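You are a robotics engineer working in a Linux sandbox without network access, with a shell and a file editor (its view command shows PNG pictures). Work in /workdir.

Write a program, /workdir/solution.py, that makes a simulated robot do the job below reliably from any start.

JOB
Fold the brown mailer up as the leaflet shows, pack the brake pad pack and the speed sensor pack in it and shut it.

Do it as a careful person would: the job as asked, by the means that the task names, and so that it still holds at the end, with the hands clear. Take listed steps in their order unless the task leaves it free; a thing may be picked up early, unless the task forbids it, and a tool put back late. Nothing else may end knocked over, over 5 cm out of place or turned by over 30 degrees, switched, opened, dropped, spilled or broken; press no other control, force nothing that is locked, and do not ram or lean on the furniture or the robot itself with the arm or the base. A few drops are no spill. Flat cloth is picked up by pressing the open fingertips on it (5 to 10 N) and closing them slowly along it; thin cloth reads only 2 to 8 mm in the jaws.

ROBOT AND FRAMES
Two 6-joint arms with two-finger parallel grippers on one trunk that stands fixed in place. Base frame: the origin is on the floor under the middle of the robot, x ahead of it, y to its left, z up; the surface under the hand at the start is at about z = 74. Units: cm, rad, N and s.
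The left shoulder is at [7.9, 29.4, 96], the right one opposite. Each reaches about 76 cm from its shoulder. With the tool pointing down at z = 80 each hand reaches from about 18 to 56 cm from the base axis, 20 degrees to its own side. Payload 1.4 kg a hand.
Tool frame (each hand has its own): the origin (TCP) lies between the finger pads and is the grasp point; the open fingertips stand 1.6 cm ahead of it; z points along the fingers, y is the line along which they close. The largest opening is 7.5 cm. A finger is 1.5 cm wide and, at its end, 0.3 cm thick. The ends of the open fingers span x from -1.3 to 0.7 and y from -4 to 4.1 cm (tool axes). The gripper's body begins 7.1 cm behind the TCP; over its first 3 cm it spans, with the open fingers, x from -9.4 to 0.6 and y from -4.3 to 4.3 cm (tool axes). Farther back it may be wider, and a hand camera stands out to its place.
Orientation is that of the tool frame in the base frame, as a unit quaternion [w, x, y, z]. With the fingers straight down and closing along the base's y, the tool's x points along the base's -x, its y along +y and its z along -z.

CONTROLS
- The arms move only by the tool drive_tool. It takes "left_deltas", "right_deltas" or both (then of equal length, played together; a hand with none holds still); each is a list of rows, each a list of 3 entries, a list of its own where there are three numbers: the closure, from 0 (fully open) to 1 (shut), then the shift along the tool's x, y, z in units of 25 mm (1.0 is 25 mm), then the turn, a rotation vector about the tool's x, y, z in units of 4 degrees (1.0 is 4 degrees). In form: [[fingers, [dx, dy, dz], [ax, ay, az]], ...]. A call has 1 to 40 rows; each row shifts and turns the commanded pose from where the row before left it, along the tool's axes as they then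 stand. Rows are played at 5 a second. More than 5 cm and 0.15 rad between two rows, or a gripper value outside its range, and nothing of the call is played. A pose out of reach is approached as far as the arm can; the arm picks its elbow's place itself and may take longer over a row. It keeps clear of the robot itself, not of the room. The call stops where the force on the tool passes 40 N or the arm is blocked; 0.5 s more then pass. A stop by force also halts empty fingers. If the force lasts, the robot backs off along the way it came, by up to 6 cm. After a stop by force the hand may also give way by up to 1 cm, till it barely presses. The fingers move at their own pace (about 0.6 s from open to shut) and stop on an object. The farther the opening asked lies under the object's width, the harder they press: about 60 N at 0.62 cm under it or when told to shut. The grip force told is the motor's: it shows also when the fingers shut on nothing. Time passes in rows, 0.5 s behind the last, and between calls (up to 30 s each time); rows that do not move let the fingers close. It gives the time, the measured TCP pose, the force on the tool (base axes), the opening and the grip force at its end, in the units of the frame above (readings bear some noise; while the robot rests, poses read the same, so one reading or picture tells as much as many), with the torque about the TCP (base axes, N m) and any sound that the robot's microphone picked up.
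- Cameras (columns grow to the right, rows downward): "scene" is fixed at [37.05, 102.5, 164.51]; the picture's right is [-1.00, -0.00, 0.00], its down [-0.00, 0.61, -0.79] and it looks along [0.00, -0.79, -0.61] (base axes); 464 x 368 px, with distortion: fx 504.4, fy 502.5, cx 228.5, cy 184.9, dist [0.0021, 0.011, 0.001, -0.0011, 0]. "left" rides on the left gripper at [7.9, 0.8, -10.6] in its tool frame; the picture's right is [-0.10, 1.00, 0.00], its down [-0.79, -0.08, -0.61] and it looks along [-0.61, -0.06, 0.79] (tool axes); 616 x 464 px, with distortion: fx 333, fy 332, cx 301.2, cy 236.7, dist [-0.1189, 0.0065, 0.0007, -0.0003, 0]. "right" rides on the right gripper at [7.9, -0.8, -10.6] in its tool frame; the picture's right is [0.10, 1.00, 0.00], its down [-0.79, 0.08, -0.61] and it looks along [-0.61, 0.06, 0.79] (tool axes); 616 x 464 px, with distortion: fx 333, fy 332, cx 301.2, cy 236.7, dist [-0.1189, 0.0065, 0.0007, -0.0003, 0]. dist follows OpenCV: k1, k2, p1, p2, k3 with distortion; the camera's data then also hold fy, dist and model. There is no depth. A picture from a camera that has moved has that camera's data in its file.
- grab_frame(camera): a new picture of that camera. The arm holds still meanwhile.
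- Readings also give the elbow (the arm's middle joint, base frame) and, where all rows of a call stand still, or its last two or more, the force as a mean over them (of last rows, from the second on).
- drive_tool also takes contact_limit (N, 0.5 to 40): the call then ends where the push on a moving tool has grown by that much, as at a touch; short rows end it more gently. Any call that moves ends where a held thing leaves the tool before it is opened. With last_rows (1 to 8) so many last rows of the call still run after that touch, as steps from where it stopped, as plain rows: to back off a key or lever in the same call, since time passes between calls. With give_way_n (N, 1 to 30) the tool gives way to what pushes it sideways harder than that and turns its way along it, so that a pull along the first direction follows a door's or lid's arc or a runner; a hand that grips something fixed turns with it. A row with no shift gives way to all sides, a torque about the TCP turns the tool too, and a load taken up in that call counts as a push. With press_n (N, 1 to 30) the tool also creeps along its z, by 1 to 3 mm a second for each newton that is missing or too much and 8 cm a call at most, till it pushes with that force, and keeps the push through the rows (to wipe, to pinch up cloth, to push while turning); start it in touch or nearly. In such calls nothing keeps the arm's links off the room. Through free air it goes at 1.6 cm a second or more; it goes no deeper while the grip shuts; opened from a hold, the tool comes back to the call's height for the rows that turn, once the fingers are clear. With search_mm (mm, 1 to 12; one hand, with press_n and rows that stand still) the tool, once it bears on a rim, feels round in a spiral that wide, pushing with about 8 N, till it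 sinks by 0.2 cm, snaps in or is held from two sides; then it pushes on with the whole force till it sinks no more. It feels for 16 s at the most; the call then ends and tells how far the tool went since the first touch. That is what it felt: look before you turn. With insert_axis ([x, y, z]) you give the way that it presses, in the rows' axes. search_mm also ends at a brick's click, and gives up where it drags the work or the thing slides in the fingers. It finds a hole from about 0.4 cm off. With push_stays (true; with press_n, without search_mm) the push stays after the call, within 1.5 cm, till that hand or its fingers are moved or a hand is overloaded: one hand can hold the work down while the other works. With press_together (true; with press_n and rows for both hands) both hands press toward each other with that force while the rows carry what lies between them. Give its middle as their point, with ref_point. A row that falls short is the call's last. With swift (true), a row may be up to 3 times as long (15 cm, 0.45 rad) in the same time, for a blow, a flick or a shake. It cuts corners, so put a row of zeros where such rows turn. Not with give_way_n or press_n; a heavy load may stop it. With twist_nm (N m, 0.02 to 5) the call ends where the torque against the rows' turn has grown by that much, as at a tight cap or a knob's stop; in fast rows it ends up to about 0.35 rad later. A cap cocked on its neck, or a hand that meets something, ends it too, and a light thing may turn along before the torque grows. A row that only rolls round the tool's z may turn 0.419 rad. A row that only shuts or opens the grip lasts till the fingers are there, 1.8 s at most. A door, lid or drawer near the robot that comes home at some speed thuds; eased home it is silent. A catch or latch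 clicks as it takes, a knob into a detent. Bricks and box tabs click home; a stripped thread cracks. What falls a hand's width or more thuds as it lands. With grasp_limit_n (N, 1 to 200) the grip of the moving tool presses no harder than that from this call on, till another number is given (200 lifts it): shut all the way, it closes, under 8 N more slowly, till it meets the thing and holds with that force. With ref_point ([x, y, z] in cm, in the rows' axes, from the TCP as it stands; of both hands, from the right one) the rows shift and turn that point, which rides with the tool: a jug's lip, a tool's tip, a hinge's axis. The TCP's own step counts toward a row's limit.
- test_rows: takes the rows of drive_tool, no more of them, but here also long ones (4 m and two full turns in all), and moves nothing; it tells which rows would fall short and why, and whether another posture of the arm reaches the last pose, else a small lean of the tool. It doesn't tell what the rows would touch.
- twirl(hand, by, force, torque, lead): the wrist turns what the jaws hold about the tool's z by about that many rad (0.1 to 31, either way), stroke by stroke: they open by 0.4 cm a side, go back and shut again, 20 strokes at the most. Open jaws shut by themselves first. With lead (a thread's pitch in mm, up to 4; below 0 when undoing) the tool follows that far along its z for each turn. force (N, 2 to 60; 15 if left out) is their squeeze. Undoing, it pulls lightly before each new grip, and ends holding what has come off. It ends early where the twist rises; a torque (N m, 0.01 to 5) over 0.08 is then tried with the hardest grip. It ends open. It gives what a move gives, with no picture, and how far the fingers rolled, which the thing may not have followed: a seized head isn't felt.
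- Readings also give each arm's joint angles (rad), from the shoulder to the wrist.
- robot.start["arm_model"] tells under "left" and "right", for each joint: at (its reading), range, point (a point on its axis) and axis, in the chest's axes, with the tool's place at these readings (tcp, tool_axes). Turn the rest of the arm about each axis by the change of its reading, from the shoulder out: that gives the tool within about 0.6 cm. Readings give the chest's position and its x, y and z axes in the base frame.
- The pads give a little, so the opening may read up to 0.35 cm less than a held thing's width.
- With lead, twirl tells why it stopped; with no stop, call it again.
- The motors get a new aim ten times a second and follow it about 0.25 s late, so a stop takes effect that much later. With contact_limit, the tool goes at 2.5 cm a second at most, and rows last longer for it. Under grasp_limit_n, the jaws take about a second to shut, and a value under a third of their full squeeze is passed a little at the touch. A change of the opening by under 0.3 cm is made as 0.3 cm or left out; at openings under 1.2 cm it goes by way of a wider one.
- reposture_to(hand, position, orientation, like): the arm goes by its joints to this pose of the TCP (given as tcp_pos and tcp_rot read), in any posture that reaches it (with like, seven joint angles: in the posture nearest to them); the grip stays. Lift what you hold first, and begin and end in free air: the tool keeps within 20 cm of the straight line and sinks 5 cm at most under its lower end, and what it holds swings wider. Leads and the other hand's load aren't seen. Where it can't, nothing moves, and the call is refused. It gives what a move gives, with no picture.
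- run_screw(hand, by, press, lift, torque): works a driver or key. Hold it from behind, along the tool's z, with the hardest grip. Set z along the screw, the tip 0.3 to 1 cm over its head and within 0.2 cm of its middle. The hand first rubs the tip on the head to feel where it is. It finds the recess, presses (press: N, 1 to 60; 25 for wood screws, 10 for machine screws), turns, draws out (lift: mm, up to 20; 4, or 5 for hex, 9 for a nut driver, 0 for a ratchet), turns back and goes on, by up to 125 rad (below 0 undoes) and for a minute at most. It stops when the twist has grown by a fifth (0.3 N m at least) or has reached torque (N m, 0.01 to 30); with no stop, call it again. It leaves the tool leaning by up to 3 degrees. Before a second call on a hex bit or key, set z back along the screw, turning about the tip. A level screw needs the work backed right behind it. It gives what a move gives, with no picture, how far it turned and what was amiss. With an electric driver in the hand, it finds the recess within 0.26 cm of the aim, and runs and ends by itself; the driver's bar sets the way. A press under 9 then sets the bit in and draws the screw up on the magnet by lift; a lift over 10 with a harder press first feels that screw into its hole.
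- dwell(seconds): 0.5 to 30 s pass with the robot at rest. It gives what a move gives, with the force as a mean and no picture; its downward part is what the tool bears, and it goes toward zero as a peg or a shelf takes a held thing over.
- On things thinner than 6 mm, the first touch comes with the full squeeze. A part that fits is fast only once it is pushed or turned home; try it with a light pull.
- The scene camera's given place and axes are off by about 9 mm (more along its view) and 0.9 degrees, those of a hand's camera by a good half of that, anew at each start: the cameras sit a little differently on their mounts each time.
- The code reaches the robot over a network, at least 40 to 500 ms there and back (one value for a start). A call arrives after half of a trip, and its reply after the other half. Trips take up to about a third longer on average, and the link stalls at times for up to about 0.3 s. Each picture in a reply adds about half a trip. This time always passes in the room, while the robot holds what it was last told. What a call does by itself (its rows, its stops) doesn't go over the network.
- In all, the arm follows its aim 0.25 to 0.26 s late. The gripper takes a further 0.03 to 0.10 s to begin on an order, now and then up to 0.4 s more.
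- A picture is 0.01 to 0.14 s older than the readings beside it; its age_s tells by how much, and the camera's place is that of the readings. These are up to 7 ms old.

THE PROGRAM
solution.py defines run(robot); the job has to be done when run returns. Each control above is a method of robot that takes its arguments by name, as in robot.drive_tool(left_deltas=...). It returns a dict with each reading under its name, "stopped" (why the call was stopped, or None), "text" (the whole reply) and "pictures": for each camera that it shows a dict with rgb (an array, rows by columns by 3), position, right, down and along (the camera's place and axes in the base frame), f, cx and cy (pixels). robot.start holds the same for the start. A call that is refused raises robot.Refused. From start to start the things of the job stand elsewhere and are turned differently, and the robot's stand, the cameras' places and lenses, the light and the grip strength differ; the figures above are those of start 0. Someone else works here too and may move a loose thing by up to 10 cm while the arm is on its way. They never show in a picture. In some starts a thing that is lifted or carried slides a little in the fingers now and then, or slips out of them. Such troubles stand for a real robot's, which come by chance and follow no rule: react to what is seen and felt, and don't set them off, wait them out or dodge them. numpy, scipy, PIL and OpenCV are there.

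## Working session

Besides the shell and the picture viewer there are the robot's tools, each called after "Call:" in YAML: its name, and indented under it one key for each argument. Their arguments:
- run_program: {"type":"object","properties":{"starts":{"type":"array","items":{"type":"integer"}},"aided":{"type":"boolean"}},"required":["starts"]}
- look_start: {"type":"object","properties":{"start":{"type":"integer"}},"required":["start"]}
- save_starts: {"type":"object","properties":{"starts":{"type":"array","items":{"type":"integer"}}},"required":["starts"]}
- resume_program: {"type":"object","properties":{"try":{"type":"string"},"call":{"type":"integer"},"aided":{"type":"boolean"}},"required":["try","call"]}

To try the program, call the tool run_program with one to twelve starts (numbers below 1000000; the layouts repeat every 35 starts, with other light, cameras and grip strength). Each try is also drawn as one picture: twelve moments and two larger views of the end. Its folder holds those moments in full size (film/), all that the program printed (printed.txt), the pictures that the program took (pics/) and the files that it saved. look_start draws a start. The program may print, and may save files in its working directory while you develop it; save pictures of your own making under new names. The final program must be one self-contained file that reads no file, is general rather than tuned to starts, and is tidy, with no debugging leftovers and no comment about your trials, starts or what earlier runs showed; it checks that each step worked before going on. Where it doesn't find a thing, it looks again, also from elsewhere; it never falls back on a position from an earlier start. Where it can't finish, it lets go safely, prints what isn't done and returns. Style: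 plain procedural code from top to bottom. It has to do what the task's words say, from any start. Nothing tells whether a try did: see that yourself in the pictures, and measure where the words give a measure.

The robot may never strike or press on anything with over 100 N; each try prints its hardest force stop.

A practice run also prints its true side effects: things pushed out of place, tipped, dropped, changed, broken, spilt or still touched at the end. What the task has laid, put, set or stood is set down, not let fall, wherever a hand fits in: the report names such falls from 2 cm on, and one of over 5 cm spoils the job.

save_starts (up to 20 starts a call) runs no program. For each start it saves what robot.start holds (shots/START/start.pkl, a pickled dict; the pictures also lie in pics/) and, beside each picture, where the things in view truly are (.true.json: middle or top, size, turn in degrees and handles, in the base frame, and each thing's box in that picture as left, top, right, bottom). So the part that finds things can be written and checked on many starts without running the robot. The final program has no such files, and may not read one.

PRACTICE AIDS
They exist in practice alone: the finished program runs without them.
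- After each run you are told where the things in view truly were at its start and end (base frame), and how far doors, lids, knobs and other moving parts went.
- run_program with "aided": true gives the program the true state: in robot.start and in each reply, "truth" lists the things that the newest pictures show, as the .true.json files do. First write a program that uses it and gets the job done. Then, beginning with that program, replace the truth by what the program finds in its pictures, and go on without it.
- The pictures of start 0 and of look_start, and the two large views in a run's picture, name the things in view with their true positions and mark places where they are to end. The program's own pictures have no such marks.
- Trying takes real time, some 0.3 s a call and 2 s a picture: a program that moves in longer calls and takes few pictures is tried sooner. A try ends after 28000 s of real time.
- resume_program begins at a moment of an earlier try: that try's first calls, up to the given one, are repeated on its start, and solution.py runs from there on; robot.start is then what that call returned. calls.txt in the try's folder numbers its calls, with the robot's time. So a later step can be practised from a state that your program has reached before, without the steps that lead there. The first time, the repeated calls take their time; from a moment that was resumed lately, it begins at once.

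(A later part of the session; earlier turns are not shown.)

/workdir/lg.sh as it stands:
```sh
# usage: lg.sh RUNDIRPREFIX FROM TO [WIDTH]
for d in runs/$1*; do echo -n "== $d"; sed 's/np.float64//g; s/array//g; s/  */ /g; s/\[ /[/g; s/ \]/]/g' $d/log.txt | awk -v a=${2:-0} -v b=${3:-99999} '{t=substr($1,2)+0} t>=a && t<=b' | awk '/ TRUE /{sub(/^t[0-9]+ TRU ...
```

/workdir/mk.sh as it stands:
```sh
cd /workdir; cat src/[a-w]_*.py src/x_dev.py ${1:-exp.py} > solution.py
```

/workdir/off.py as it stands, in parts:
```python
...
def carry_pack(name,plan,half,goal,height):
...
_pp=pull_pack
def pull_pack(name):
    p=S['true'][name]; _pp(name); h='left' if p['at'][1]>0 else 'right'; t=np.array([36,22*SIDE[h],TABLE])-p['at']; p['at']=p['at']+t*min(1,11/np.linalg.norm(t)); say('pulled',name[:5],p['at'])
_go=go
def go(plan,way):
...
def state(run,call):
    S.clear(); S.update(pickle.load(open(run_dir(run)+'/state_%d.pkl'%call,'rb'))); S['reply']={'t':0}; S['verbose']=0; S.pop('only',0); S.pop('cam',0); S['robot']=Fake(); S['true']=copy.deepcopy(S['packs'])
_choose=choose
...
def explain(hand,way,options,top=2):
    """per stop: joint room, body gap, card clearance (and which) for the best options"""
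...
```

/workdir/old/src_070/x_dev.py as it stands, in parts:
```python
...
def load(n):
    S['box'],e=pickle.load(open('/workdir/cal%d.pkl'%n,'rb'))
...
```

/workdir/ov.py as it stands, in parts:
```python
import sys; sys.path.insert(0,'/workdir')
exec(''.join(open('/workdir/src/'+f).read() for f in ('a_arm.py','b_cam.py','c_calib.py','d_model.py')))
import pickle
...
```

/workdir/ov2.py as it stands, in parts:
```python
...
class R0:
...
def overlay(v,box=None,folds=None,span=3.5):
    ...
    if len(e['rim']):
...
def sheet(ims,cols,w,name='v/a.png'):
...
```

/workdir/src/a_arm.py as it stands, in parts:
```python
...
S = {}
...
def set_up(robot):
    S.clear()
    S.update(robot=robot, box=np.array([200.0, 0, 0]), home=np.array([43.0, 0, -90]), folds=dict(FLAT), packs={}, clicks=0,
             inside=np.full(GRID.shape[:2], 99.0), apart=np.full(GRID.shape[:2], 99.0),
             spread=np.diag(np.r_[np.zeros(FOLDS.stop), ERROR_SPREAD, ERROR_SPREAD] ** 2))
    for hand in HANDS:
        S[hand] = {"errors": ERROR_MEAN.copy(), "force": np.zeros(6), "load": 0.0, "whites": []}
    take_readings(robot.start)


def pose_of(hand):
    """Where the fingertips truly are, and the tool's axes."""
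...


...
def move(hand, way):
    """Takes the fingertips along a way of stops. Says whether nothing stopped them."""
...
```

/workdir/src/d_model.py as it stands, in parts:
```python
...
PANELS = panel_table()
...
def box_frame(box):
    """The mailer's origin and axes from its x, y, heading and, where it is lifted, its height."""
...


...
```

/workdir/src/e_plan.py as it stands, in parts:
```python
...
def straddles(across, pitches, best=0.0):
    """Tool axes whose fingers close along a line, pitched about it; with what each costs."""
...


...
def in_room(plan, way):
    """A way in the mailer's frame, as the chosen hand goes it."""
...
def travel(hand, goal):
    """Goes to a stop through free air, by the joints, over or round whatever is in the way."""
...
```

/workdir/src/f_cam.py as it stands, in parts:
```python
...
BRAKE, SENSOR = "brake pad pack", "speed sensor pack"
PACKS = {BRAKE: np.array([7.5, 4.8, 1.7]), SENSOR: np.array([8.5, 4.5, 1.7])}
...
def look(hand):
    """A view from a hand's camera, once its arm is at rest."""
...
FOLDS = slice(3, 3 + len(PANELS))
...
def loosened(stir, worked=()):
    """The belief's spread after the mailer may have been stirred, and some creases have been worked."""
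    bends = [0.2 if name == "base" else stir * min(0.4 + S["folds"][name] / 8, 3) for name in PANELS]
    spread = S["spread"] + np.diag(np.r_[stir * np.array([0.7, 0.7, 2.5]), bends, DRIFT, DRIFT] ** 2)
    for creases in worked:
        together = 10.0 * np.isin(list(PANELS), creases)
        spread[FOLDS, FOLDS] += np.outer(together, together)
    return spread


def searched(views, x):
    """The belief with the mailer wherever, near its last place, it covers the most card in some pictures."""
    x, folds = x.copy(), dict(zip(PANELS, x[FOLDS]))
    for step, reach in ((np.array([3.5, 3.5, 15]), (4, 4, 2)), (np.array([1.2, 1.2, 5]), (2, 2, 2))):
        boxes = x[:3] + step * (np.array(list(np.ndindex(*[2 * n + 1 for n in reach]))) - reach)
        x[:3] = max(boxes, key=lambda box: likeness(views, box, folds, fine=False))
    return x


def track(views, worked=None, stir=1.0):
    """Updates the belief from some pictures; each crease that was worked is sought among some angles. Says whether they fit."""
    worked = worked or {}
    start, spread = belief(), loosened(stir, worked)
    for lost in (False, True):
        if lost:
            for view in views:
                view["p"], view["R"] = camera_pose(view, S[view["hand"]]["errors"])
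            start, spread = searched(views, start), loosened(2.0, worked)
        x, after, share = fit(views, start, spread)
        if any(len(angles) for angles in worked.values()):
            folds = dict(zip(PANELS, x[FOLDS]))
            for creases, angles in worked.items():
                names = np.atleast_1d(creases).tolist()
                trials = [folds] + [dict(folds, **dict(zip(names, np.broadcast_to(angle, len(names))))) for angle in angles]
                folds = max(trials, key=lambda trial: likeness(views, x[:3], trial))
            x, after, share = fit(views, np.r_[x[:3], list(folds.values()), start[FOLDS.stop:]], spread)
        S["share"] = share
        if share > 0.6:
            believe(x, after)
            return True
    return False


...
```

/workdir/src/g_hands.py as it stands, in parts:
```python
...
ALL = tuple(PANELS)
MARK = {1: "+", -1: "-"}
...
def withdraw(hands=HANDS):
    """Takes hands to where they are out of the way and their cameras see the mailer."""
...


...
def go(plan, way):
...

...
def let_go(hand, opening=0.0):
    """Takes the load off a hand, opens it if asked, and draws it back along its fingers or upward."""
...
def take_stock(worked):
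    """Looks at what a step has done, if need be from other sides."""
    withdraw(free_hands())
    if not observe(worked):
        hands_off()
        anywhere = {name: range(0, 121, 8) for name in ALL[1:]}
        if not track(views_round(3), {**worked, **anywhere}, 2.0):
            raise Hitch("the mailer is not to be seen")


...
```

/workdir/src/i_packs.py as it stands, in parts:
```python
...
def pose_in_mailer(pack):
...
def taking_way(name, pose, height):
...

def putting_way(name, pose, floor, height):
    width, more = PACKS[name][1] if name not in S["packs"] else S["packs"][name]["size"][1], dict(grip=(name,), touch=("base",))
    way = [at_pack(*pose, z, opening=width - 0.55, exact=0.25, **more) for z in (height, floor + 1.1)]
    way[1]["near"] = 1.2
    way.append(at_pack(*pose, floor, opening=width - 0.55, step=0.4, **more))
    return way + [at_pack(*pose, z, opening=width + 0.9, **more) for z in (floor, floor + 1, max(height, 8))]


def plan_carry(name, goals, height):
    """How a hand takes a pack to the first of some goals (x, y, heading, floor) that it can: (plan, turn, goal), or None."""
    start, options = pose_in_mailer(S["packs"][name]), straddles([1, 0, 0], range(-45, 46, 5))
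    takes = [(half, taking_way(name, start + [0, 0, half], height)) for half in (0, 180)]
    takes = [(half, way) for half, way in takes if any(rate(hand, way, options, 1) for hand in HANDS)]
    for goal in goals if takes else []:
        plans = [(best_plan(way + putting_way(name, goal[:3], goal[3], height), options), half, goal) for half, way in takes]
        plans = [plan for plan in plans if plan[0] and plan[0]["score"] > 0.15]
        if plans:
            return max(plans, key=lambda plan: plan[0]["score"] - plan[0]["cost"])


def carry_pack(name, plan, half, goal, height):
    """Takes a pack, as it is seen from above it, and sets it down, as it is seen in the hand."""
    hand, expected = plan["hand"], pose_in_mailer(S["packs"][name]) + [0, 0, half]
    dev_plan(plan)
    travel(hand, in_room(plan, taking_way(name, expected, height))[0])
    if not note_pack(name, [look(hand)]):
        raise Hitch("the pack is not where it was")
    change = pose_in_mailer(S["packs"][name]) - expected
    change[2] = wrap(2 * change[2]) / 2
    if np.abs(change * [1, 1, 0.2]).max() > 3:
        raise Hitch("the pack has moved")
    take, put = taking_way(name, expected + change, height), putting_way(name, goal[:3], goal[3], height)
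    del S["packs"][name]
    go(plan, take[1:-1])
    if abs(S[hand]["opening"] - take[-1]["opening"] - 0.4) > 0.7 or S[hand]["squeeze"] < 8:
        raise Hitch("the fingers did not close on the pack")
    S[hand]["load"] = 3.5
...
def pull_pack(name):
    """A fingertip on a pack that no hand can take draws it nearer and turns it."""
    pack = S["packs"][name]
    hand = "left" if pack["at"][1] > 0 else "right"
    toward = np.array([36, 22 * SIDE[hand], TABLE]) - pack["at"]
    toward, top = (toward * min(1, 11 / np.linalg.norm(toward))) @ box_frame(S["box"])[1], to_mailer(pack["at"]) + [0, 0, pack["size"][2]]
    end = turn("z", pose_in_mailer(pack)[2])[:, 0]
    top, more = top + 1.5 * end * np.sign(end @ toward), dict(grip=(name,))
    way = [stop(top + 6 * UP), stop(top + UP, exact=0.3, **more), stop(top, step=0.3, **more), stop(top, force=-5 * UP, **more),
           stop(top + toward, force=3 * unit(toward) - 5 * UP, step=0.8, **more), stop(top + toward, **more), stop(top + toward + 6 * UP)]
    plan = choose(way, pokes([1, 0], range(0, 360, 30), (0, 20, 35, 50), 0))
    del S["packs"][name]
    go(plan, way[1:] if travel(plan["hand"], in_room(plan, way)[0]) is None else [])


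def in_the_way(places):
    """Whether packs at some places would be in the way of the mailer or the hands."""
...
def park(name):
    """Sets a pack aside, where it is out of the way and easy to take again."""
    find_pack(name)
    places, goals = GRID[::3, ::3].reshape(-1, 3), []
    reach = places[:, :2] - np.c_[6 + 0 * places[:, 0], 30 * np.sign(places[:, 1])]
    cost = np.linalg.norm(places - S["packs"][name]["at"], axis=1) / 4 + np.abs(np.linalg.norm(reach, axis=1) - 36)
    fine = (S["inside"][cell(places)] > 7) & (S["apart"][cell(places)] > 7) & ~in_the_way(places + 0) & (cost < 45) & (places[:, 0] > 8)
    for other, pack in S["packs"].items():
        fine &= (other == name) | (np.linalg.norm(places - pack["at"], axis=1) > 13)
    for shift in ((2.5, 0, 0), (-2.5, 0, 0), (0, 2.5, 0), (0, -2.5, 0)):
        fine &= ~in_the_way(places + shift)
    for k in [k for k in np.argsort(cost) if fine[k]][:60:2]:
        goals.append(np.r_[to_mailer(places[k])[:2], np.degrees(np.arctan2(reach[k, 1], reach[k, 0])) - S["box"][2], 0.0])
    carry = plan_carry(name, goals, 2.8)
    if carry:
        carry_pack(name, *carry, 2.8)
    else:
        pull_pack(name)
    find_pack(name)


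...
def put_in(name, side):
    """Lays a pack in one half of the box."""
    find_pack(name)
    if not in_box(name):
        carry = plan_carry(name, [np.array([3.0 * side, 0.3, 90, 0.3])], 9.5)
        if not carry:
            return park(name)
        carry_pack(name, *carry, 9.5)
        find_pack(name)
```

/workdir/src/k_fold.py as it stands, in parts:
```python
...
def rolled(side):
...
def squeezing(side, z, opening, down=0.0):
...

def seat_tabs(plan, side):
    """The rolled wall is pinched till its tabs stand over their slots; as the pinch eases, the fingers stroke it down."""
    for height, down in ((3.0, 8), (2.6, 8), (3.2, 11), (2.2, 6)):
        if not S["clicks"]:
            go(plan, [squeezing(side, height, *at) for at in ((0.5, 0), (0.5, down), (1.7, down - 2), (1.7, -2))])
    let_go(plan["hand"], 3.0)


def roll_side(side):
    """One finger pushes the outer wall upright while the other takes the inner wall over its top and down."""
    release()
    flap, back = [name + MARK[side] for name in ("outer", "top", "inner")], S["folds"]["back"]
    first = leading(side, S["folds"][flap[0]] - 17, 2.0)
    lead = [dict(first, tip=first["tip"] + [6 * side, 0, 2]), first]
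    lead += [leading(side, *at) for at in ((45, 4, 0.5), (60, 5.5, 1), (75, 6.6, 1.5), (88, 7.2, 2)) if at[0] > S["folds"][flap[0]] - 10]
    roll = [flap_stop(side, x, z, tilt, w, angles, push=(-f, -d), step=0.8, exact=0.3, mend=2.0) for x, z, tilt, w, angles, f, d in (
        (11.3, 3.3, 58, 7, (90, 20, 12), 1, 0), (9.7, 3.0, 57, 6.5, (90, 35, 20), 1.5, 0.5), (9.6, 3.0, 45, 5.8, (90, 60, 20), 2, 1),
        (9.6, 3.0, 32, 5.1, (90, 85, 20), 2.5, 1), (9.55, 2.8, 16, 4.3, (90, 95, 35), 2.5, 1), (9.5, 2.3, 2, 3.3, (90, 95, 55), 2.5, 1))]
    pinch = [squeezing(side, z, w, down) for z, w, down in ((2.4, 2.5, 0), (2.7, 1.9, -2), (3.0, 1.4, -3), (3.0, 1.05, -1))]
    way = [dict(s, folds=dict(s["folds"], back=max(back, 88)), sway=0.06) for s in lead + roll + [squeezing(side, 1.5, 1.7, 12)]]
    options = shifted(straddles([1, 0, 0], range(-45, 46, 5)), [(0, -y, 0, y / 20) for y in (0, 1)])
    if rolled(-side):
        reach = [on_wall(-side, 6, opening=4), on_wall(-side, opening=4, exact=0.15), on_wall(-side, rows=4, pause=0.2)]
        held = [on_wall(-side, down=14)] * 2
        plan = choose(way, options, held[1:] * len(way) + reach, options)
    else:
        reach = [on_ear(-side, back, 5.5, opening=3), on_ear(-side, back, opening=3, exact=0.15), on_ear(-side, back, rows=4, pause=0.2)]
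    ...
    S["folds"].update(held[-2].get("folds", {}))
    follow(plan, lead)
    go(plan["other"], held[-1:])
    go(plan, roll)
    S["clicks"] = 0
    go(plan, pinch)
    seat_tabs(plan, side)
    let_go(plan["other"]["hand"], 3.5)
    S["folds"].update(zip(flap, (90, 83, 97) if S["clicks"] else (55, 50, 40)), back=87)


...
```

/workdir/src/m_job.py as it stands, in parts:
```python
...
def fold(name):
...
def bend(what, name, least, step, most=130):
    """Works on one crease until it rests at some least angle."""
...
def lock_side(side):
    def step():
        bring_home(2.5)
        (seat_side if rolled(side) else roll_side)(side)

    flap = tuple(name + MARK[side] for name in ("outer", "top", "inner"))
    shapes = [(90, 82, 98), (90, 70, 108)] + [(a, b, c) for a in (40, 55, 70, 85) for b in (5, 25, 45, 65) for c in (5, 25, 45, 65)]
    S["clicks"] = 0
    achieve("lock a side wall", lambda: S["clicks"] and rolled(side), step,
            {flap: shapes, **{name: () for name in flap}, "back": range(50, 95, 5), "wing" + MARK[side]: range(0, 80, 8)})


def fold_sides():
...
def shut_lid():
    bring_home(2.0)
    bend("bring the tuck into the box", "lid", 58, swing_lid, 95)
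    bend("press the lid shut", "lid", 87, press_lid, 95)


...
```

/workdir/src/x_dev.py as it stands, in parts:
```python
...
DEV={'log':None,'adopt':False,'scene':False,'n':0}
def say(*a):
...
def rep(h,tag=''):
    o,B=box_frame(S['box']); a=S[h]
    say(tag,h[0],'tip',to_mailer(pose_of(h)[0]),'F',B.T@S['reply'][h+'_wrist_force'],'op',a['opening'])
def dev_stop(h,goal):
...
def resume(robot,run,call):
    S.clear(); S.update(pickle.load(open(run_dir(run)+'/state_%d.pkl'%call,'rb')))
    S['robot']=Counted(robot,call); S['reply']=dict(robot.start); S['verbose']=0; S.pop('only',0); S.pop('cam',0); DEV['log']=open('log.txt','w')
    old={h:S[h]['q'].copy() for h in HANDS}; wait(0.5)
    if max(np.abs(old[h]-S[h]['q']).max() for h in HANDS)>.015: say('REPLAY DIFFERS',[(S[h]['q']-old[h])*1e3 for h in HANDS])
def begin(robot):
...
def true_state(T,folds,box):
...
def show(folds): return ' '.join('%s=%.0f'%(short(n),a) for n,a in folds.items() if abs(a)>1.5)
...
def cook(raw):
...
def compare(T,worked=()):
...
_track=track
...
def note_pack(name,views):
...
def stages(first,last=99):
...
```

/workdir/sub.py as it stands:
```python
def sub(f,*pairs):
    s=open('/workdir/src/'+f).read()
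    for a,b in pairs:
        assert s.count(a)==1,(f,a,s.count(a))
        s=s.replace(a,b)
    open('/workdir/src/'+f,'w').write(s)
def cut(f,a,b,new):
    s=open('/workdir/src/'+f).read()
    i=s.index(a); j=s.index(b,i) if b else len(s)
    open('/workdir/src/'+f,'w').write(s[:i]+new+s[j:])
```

View /workdir/v/a.png

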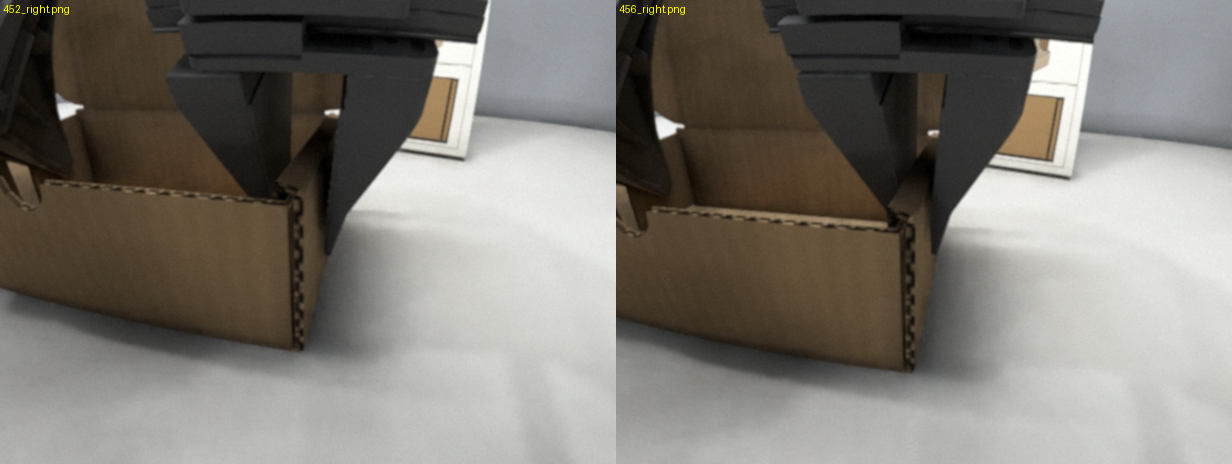

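```bash
cd /workdir; cat > /tmp/e.py <<'EOF'
exec(open('sub.py').read())
sub('x_dev.py',("'op',a['opening'])","'op',a['opening'],a['squeeze'])"))
EOF
python3 /tmp/e.py; cat > exp.py <<'EOF'
def run(robot):
    resume(robot,80,386)
    h='right'; side=1
    plan=dict(hand=h,axes=box_frame(S['box'])[1].T@pose_of(h)[1],shift=np.array([0,-1,0.]))
    S.update(verbose=1,cam=('scene',)); S['clicks']=0
    for at in ((3.0,1.05,-6),(3.4,2.0,-3),(3.4,2.0,0)):
        go(plan,[squeezing(side,*at)])
    for w in (1.0,0.9,0.8):
        for at in ((3.4,w,0),(2.2,w,2),(1.0,w,4),(1.0,w,8),(2.0,1.7,0),(3.4,1.7,0)):
            go(plan,[squeezing(side,*at)])
        if S['clicks']: break
EOF
sh mk.sh
```

```text
(no output)
```

Call:
resume_program:
  try: "080_start0"
  call: 386
  aided: true

```text
start 0: the program ran to its end; ended at 791 s after 23 calls; force stops 0; side effects: mailer left back ear is still touched; mailer right side is still touched; picture: runs/090_start0/film.png
truly, at the start (base frame, cm): brown mailer middle [40.3, 8.5, 74.1], turned 168.0 degrees; brake pad pack middle [36.1, 30.3, 74.8], turned 172.0 degrees; brown mailer inside top [40.3, 8.1, 74.3], turned 168.0 degrees; speed sensor pack middle [41.0, -34.0, 74.8], turned -33.0 degrees; brown mailer lid middle [36.9, -8.1, 74.1], turned to -0.0 degrees (shut 90.0, open 0.0); brown mailer right lid wing middle [26.8, -6.1, 74.1], turned to 0.0 degrees (shut 90.0, open 0.0); brown mailer tuck flap middle [35.3, -16.0, 74.1], turned to -0.0 degrees (shut 90.0, open 0.0); brown mailer back wall middle [38.6, 0.1, 74.1], turned to -0.0 degrees (shut 90.0, open 0.0); brown mailer right front ear middle [30.8, 19.0, 74.1], turned to -0.0 degrees (shut 90.0, open 0.0); brown mailer right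 back ear middle [27.4, 2.5, 74.1], turned to 0.0 degrees (shut 90.0, open 0.0); brown mailer front wall middle [42.1, 16.8, 74.1], turned to 0.0 degrees (shut 90.0, open 0.0); brown mailer left lid wing middle [47.0, -10.3, 74.1], turned to 0.0 degrees (shut 90.0, open 0.0); brown mailer right outer wall middle [28.3, 10.9, 74.1], turned to -0.0 degrees (shut 90.0, open 0.0); brown mailer right wall top middle [25.2, 11.6, 74.1], turned to -0.0 degrees (shut 90.0, open 0.0); brown mailer right inner wall middle [22.1, 12.2, 74.1], turned to 0.0 degrees (shut 90.0, open 0.0); brown mailer left back ear middle [49.9, -2.1, 74.1], turned to 0.0 degrees (shut 90.0, open 0.0)
truly, at the end (base frame, cm): brown mailer middle [40.9, -0.4, 74.2], turned -91.0 degrees; brake pad pack middle [40.2, 41.7, 74.8], turned -161.0 degrees; brown mailer left back ear middle [44.3, 8.3, 77.0], turned to 95.9 degrees (shut 90.0, open 0.0); brown mailer right wall top middle [40.9, -9.4, 80.1], turned to 80.9 degrees (shut 90.0, open 0.0); brown mailer right inner wall middle [40.8, -9.0, 77.3], turned to 98.3 degrees (shut 90.0, open 0.0); brown mailer right outer wall middle [40.8, -9.7, 77.2], turned to 89.6 degrees (shut 90.0, open 0.0); brown mailer right front ear middle [37.5, -9.3, 77.2], turned to 89.5 degrees (shut 90.0, open 0.0); brown mailer left outer wall middle [41.1, 11.3, 76.1], turned to 38.7 degrees (shut 90.0, open 0.0); brown mailer left front ear middle [37.8, 8.6, 77.2], turned to 91.8 degrees (shut 90.0, open 0.0); brown mailer left wall top middle [41.2, 13.8, 78.1], turned to 3.4 degrees (shut 90.0, open 0.0); brown mailer left inner wall middle [41.3, 16.1, 80.3], turned to 1.1 degrees (shut 90.0, open 0.0); brown mailer left lid wing middle [46.9, 9.9, 85.5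], turned to 1.0 degrees (shut 90.0, open 0.0); brown mailer back wall middle [46.6, -0.4, 77.1], turned to 90.0 degrees (shut 90.0, open 0.0); brown mailer right lid wing middle [46.7, -10.8, 85.5], turned to -0.8 degrees (shut 90.0, open 0.0); brown mailer front wall middle [35.2, -0.3, 77.2], turned to 88.0 degrees (shut 90.0, open 0.0); brown mailer lid middle [46.8, -0.4, 85.4], turned to -0.4 degrees (shut 90.0, open 0.0)
truly, parts that move: brown mailer lid turns from 90 (shut) to 0 (open) degrees: -0 at the start, -0.4 to -0 on the way, -0.4 at the end; brown mailer right lid wing turns from 90 (shut) to 0 (open) degrees: 0 at the start, -0.8 to 0.3 on the way, -0.8 at the end; brown mailer tuck flap turns from 90 (shut) to 0 (open) degrees: -0 at the start, -0 to -0 on the way, -0 at the end; brown mailer back wall turns from 90 (shut) to 0 (open) degrees: -0 at the start, -0 to 90.1 on the way, 90 at the end; brown mailer right front ear turns from 90 (shut) to 0 (open) degrees: -0 at the start, -0 to 90 on the way, 89.5 at the end; brown mailer right back ear turns from 90 (shut) to 0 (open) degrees: 0 at the start, 0 to 0 on the way, 0 at the end; brown mailer front wall turns from 90 (shut) to 0 (open) degrees: 0 at the start, 0 to 88 on the way, 88 at the end; brown mailer left lid wing turns from 90 (shut) to 0 (open) degrees: 0 at the start, 0 to 1 on the way, 1 at the end
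```

```bash
cd /workdir; sh lg.sh 090 0 9999 300
```

```text
== runs/090_start0
t766 [8.9 -1. 3.] r tip [8.4 -0.3 3.8] F [-4.2 7.3 -0.1] op 1.18 10.1 => [41. -0.5 270.4] front=86 back=90 fe+=90 be+?=87 outer+=90 top+=70 inner+=103 fe-=92 be-=95 outer-=39 top-=4
t768 [8.4 -1. 3.4] r tip [8.1 -0.4 4.1] F [8. -7.1 0.3] op 2.01 1.4 => [40.9 -0.5 269.8] top+=68 inner+=88
t770 [8.4 -1. 3.4] r tip [7.9 -0.6 3.9] F [0.2 -1.5 5.] op 2.01 1.1 => [40.9 -0.4 269.6] 
t773 STOP row 6 (right hand): the held thing left the tool 
t776 [8.9 -1. 3.4] r tip [8.4 -0.7 3.7] F [0.5 1.1 5.8] op 0.99 3.6 => [40.9 -0.4 269.7] inner+=110
t778 [8.9 -1. 2.2] r tip [8.6 -0.5 2.8] F [0.2 -1.2 9.3] op 1.02 5.0 => [40.9 -0.4 269.7] 
t780 STOP row 2 (right hand): the held thing left the tool 
t784 HEARD click, click
t784 [8.9 -1. 1.] r tip [8.5 -0.4 1.3] F [0.1 -0.5 7.5] op 0.99 4.3 => [41. -0.4 269.6] front=88 top+=81 inner+=100
t786 [8.9 -1. 1.] r tip [8.4 -0.8 0.5] F [-0.2 1.5 7.1] op 0.99 4.2 => [41. -0.4 269.6] 
t788 [8.6 -1. 2.] r tip [8.2 -1. 2.] F [1.5 -1.2 -6.9] op 1.71 0.3 => [40.9 -0.4 269.2] 
t790 [8.6 -1. 3.4] r tip [8.2 -0.9 3.4] F [0.5 -0.9 -6.1] op 1.71 0.5 => [40.9 -0.3 269.1] 
```

```bash
cd /workdir; cat > /tmp/o.py <<'EOF'
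exec(open('ov2.py').read())
import sys
ims=[]
for f in sys.argv[1:]:
    d=pickle.load(open(f,'rb')); set_up(R0(0)); keep={k:S[k] for k in('inside','apart')}; S.update(d['S']); S.update(keep)
    views=[cook(r) for r in d['raws']]
    box,folds,e=true_state(d['T'],S['folds'],S['box'])
    for m in '+-':
        if S['folds']['outer'+m]>83: S['folds'].update({'top'+m:83,'inner'+m:97})
    S['reply']={'t':0}
    print(_track(views,d['worked'],d['stir']),S['share'],compare(d['T'],d['worked']))
    for v in views: ims.append(overlay(v)[::-1,::-1][40:300,130:480])
sheet(ims,2,700)
EOF
python3 /tmp/o.py runs/086*/obs_0745.pkl runs/086*/obs_0567.pkl
```

```text
True 0.8966942148760331 err[0.2 0.4 0.3] top+=82/86 inner+=98/93
True 0.9389312977099237 err[0.3 0.4 0.4] top+=78/82 top-=76/81 fe+=93/90 inner-=103/98
```

View /workdir/v/a.png

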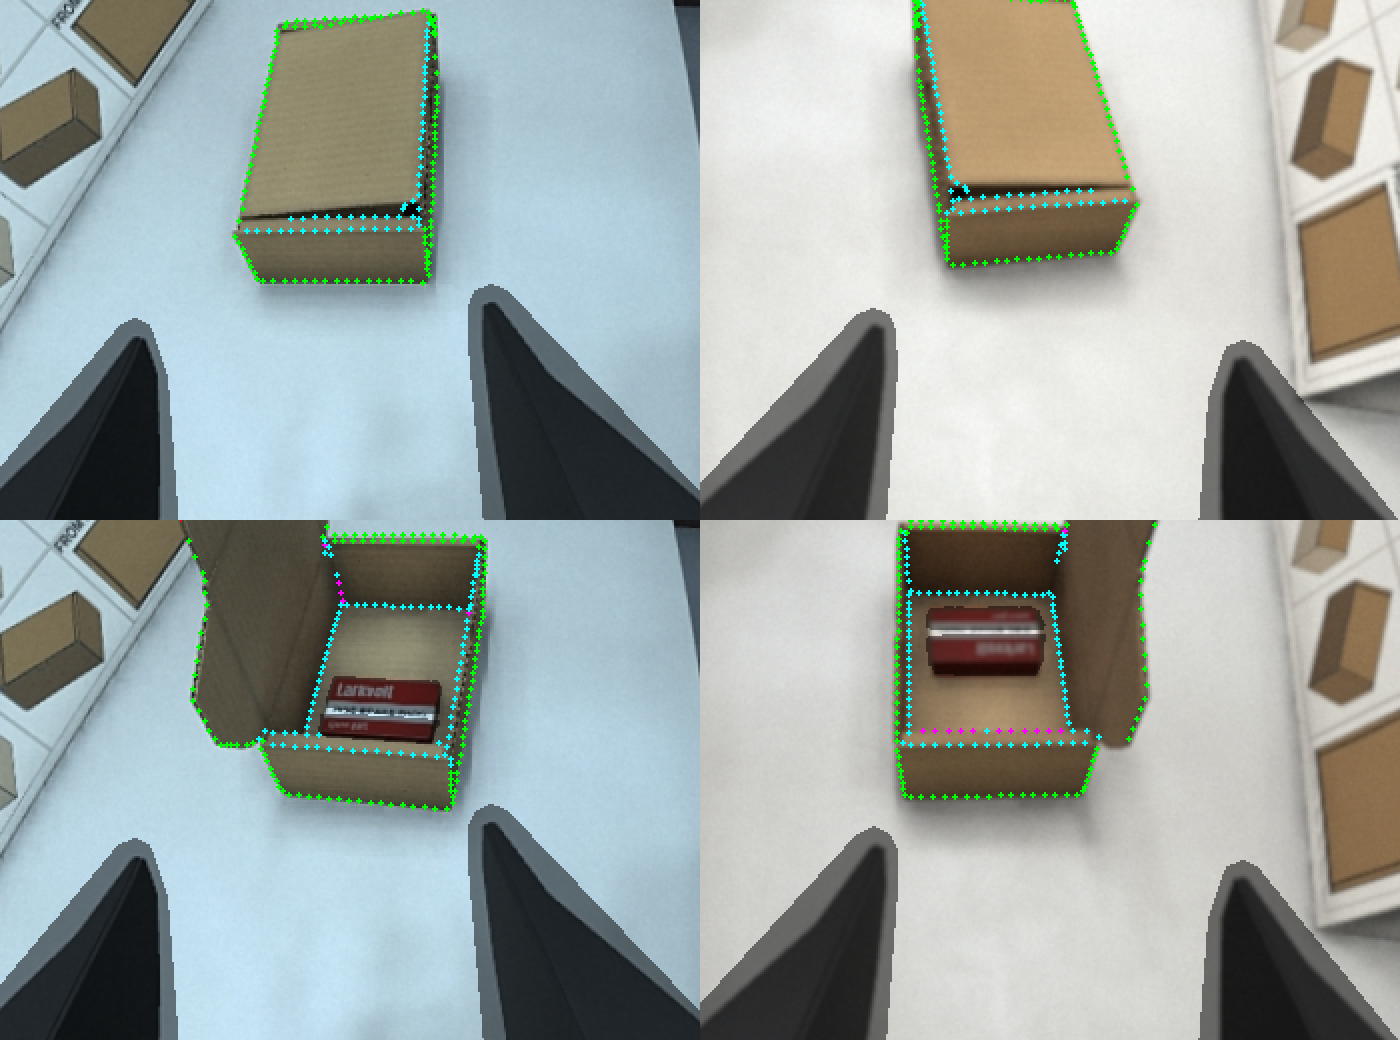

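```bash
cd /workdir; cat > /tmp/e.py <<'EOF'
exec(open('sub.py').read())
cut('k_fold.py','def seat_tabs','def roll_side','''def seat_tabs(plan, side):
    """The rolled wall is stroked downward under a light pinch, until its tabs click into their slots."""
    for gap, first in ((1.0, 1.0), (0.92, 0.5), (0.9, 0.9), (1.0, 0.5)):
        for way in ([(3.0, first, 0)], [(0.9, gap, 4)], [(0.9, gap, 8)], [(1.0, 1.4, 0), (3.0, 1.4, 0)]):
            if not S["clicks"]:
                go(plan, [squeezing(side, *at) for at in way])
    let_go(plan["hand"], 3.0)


''')
sub('k_fold.py',('''(3.0, 1.4, -3), (3.0, 1.05, -1))]''','''(3.0, 1.4, -3))]'''),
('''(90, 83, 97) if S["clicks"]''','''(90, 82, 98) if S["clicks"]'''))
sub('a_arm.py',(' packs={}, clicks=0,',' packs={}, clicks=0, fixed={},'))
sub('f_cam.py',('''    bends = [0.2 if name == "base" else stir''','''    bends = [0.05 if name in S["fixed"] else 0.2 if name == "base" else stir'''),
('''def searched(views, x):''','''def fix(angles):
    """Notes creases that can no longer move."""
    S["fixed"].update(angles)
    S["folds"].update(angles)
    for name in angles:
        k = FOLDS.start + list(PANELS).index(name)
        S["spread"][k] = S["spread"][:, k] = 0


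def searched(views, x):'''))
sub('g_hands.py',('for name in ALL[1:]}','for name in ALL[1:] if name not in S["fixed"]}'))
sub('m_job.py',('''"wing" + MARK[side]: range(0, 80, 8)})
''','''"wing" + MARK[side]: range(0, 80, 8)})
    fix({**dict(zip(flap, shapes[0])), "front ear" + MARK[side]: 90, "back ear" + MARK[side]: 90, "front": 89, "back": 90, "base": 0})
'''),('''{flap: shapes, **{name: () for name in flap}, "back": range(50, 95, 5), "wing"''','''{flap: shapes, **{name: () for name in flap}, "back": () if rolled(-side) else range(50, 95, 5), "wing"'''),
('''    bend("press the lid shut", "lid", 87, press_lid, 95)
''','''    S["folds"]["lid"] = min(fold("lid"), 80)
    bend("press the lid shut", "lid", 87, press_lid, 95)
'''))
sub('m_job.py',('"back": () if rolled(-side) else range(50, 95, 5), "wing"','"back": range(50, 95, 5), "wing"'))
sub('f_cam.py',('''    worked = worked or {}
''','''    worked = {creases: angles for creases, angles in (worked or {}).items() if creases not in S["fixed"]}
'''))
sub('i_packs.py',('''    note_pack(name, [look(hand)])


def pull_pack''','''

def pull_pack'''),('''        carry_pack(name, *carry, 9.5)
''','''        carry_pack(name, *carry, 9.5)
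        withdraw()
'''),
('''    go(plan, way[1:] if travel(plan["hand"], in_room(plan, way)[0]) is None else [])
''','''    travel(plan["hand"], in_room(plan, way)[0])
    go(plan, way[1:])
'''),('~in_the_way(places + 0)','~in_the_way(places)'))
sub('x_dev.py',("S['verbose']=0; S.pop('only',0)","S.setdefault('fixed',{}); S['verbose']=0; S.pop('only',0)"))
EOF
python3 /tmp/e.py; sed -i "s/S\['reply'\]={'t':0}; S\['verbose'\]=0;/S['reply']={'t':0}; S.setdefault('fixed',{}); S['verbose']=0;/" off.py
cat > t.py <<'EOF'
exec(open('off.py').read())
state(86,521)
for m in '+-': S['folds'].update({'top'+m:82,'inner'+m:98})
print(S['packs'],S['box'],show(S['folds']))
opts=straddles([1,0,0],range(-45,46,5))
for name,side in ((BRAKE,-1),(SENSOR,1)):
  for half in (0,180):
    way=taking_way(name,pose_in_mailer(S['packs'][name])+[0,0,half],9.5)+putting_way(name,[3.*side,.3,90],.3,9.5)
    print(name,half); explain('left' if side<0 else 'right',way,opts,3)
EOF
python3 t.py
```

```text
{'brake pad pack': {'at': array([40.2, 42.1, 73.9]), 'yaw': np.float64(18.94178345357357), 'size': array([7.5, 4.8, 1.7]), 'miss': np.float64(0.1526544051337161)}, 'speed sensor pack': {'at': array([ 40.4, -41.9,  73.9]), 'yaw': np.float64(-20.22850933480424), 'size': array([8.5, 4.5, 1.7]), 'miss': np.float64(0.1952262487838039)}} [ 41.9  -0.1 265.5] front=90 back=90 fe+=93 be+=88 outer+=89 top+=82 inner+=98 fe-=89 be-=92 outer-=91 top-=82 inner-=98
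brake pad pack 0
 left 0.14 tilt30 az90 | 5:0.1 tuck/fing; 8:0.4 inner-/fing; 10:0.1 tuck/fing
 left 0.05 tilt35 az90 | 8:0.1 inner-/fing
 left -0.34 tilt40 az90 | 8:-0.3 inner-/fing
brake pad pack 180
speed sensor pack 0
 right 0.70 tilt35 az90 | 8:0.7 inner+/fing
 right 0.39 tilt40 az90 | 8:0.4 inner+/fing
 right 0.14 tilt30 az90 | 5:0.1 tuck/fing; 10:0.1 tuck/fing
speed sensor pack 180
```

```bash
cd /workdir; cat > /tmp/e.py <<'EOF'
exec(open('sub.py').read())
sub('i_packs.py',('straddles([1, 0, 0], range(-45, 46, 5))','straddles([1, 0, 0], np.arange(-45, 46, 2.5))'),
('[np.array([3.0 * side, 0.3, 90, 0.3])], 9.5)','[np.array([2.95 * side, 0.5 * PACKS[name][0] - 4.15, 90, 0.3])], 9)'),
('carry_pack(name, *carry, 9.5)','carry_pack(name, *carry, 9)'),
('''def putting_way(name, pose, floor, height):
    width, more = PACKS[name][1] if name not in S["packs"] else S["packs"][name]["size"][1], dict''','''def putting_way(name, pose, floor, height):
    width, more = S["packs"][name]["size"][1], dict'''))
EOF
python3 /tmp/e.py
cat > t.py <<'EOF'
exec(open('off.py').read())
state(86,521)
for m in '+-': S['folds'].update({'top'+m:82,'inner'+m:98})
opts=straddles([1,0,0],np.arange(-45,46,2.5))
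for name,side in ((BRAKE,-1),(SENSOR,1)):
    way=taking_way(name,pose_in_mailer(S['packs'][name]),9)+putting_way(name,[2.95*side,0.5 * PACKS[name][0] - 4.15,90],.3,9)
    print(name); explain('left' if side<0 else 'right',way,opts,3)
EOF
python3 t.py
cat > exp.py <<'EOF'
def run(robot):
    resume(robot,74,346)
    stages(3)
EOF
sh mk.sh; python3 -c "import solution"
```

```text
brake pad pack
 left 0.58 tilt28 az90 | 5:0.7 tuck/fing; 8:0.6 inner-/fing; 10:0.7 tuck/fing
 left 0.51 tilt30 az90 | 8:0.5 inner-/fing
 left 0.32 tilt32 az90 | 8:0.3 inner-/fing
speed sensor pack
 right 0.95 tilt32 az90 | 8:0.9 inner+/fing
 right 0.79 tilt35 az90 | 8:0.8 inner+/fing
 right 0.63 tilt38 az90 | 8:0.6 top+/fing
```

```bash
cd /workdir; cat >> src/x_dev.py <<'EOF'
_print=print
def print(*a):
    _print(*a)
    if DEV['log']: say('!',*a)
EOF
cat > sm.py <<'EOF'
import sys,glob,re
for pre in sys.argv[1:]:
  for d in sorted(glob.glob('/workdir/runs/%s*'%pre)):
    try: L=open(d+'/log.txt').read().replace('np.float64','').replace('array','').split('\n')
    except: continue
    out=[]; last=''; plan=''; worst=0
    for l in L:
        w=l.split()
        if len(w)<2: continue
        if w[1].startswith('obs'):
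            if 'LOST' in l: out.append('LOST@'+w[1][3:])
            m=re.search(r'err\[(.*?)\](.*)',l)
            if m:
                e=[abs(float(x)) for x in m.group(1).split()]; last=re.sub(r'cpu\d+','',m.group(2)).strip()
                if max(e[0],e[1],e[2]/3)>.8: out.append('ERR%s@%s'%(e,w[1][3:]))
        elif w[1]=='plan':
            if float(w[3])<.35: out.append('p%s'%w[3])
        elif w[1]=='MARK':
            if '_' in w[2]: out.append('#%s %s\n  '%(w[2],w[0]))
            else: out.append('%s{%s}%s;'%(''.join(x[:4] for x in w[2:-2] if x not in('the','a')),last[:70],w[-1])); last=''
        elif w[1]=='!': out.append('!'+' '.join(w[2:]))
        elif w[1]=='HEARD': out.append('H:'+' '.join(w[2:])[:25])
        elif w[1]=='STOP' and 'left the tool' not in l: out.append('STOP(%s %s)'%(w[0],' '.join(w[2:])[:60]))
        elif w[1]=='travel' and float(w[4])<-.3: out.append('trav%s@%s'%(w[4],w[0]))
        elif w[1]=='pack' and 'LOST' in l: out.append('packLOST')
    print('==',d.split('/')[-1],' '.join(out))
    p=open(d+'/printed.txt').read()
    if 'Traceback' in p or 'Error' in p: print(p[-600:])
EOF
python3 sm.py 086
cat > exp.py <<'EOF'
def run(robot):
    begin(robot)
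    stages(0)
EOF
sh mk.sh
```

```text
== 086_start0 locksidewall{top+=65/53 inner+=49/61 fe+=93/88}415; H:click, click locksidewall{top+=63/82 fe+=93/90 inner+=111/97}473; H:click, click locksidewall{top+=60/82 top-=85/81 fe+=93/90 inner+=114/97}521; #fold_sides t1003
   packbrakpadpack{top+=59/82 top-=86/81 inner+=115/97 fe+=93/90 inner-=94/98}541; p0.18 packbrakpadpack{top+=59/82 top-=74/81 inner+=115/97 fe+=93/90 inner-=104/98}567; packspeesenspack{top+=59/82 top-=71/81 fe+=93/90 inner+=117/97 inner-=107/98}594; packLOST packspeesenspack{top+=56/87 inner+=117/93 top-=72/81}619; #pack_both t1194
   foldwing{wing-=100/101 top+=53/86 top-=66/81 fe+=93/90 inner+=119/93 inner-=112}646; foldwing{wing+=101/101 top-=62/81 top+=56/86 inner-=115/98 fe+=93/90 inner+=116}672; creatuck{top+=57/86 top-=60/81 inner+=116/93 tuck=35/35 inner-=117/98}700; foldtuck{top+=56/86 top-=58/81 inner+=117/93 tuck=62/64 inner-=119/98}711; #fold_lid t1392
   brintuckintobox{top-=56/81 top+=56/86 inner-=121/98 inner+=117/93}745; #shut_lid t1446
  
```

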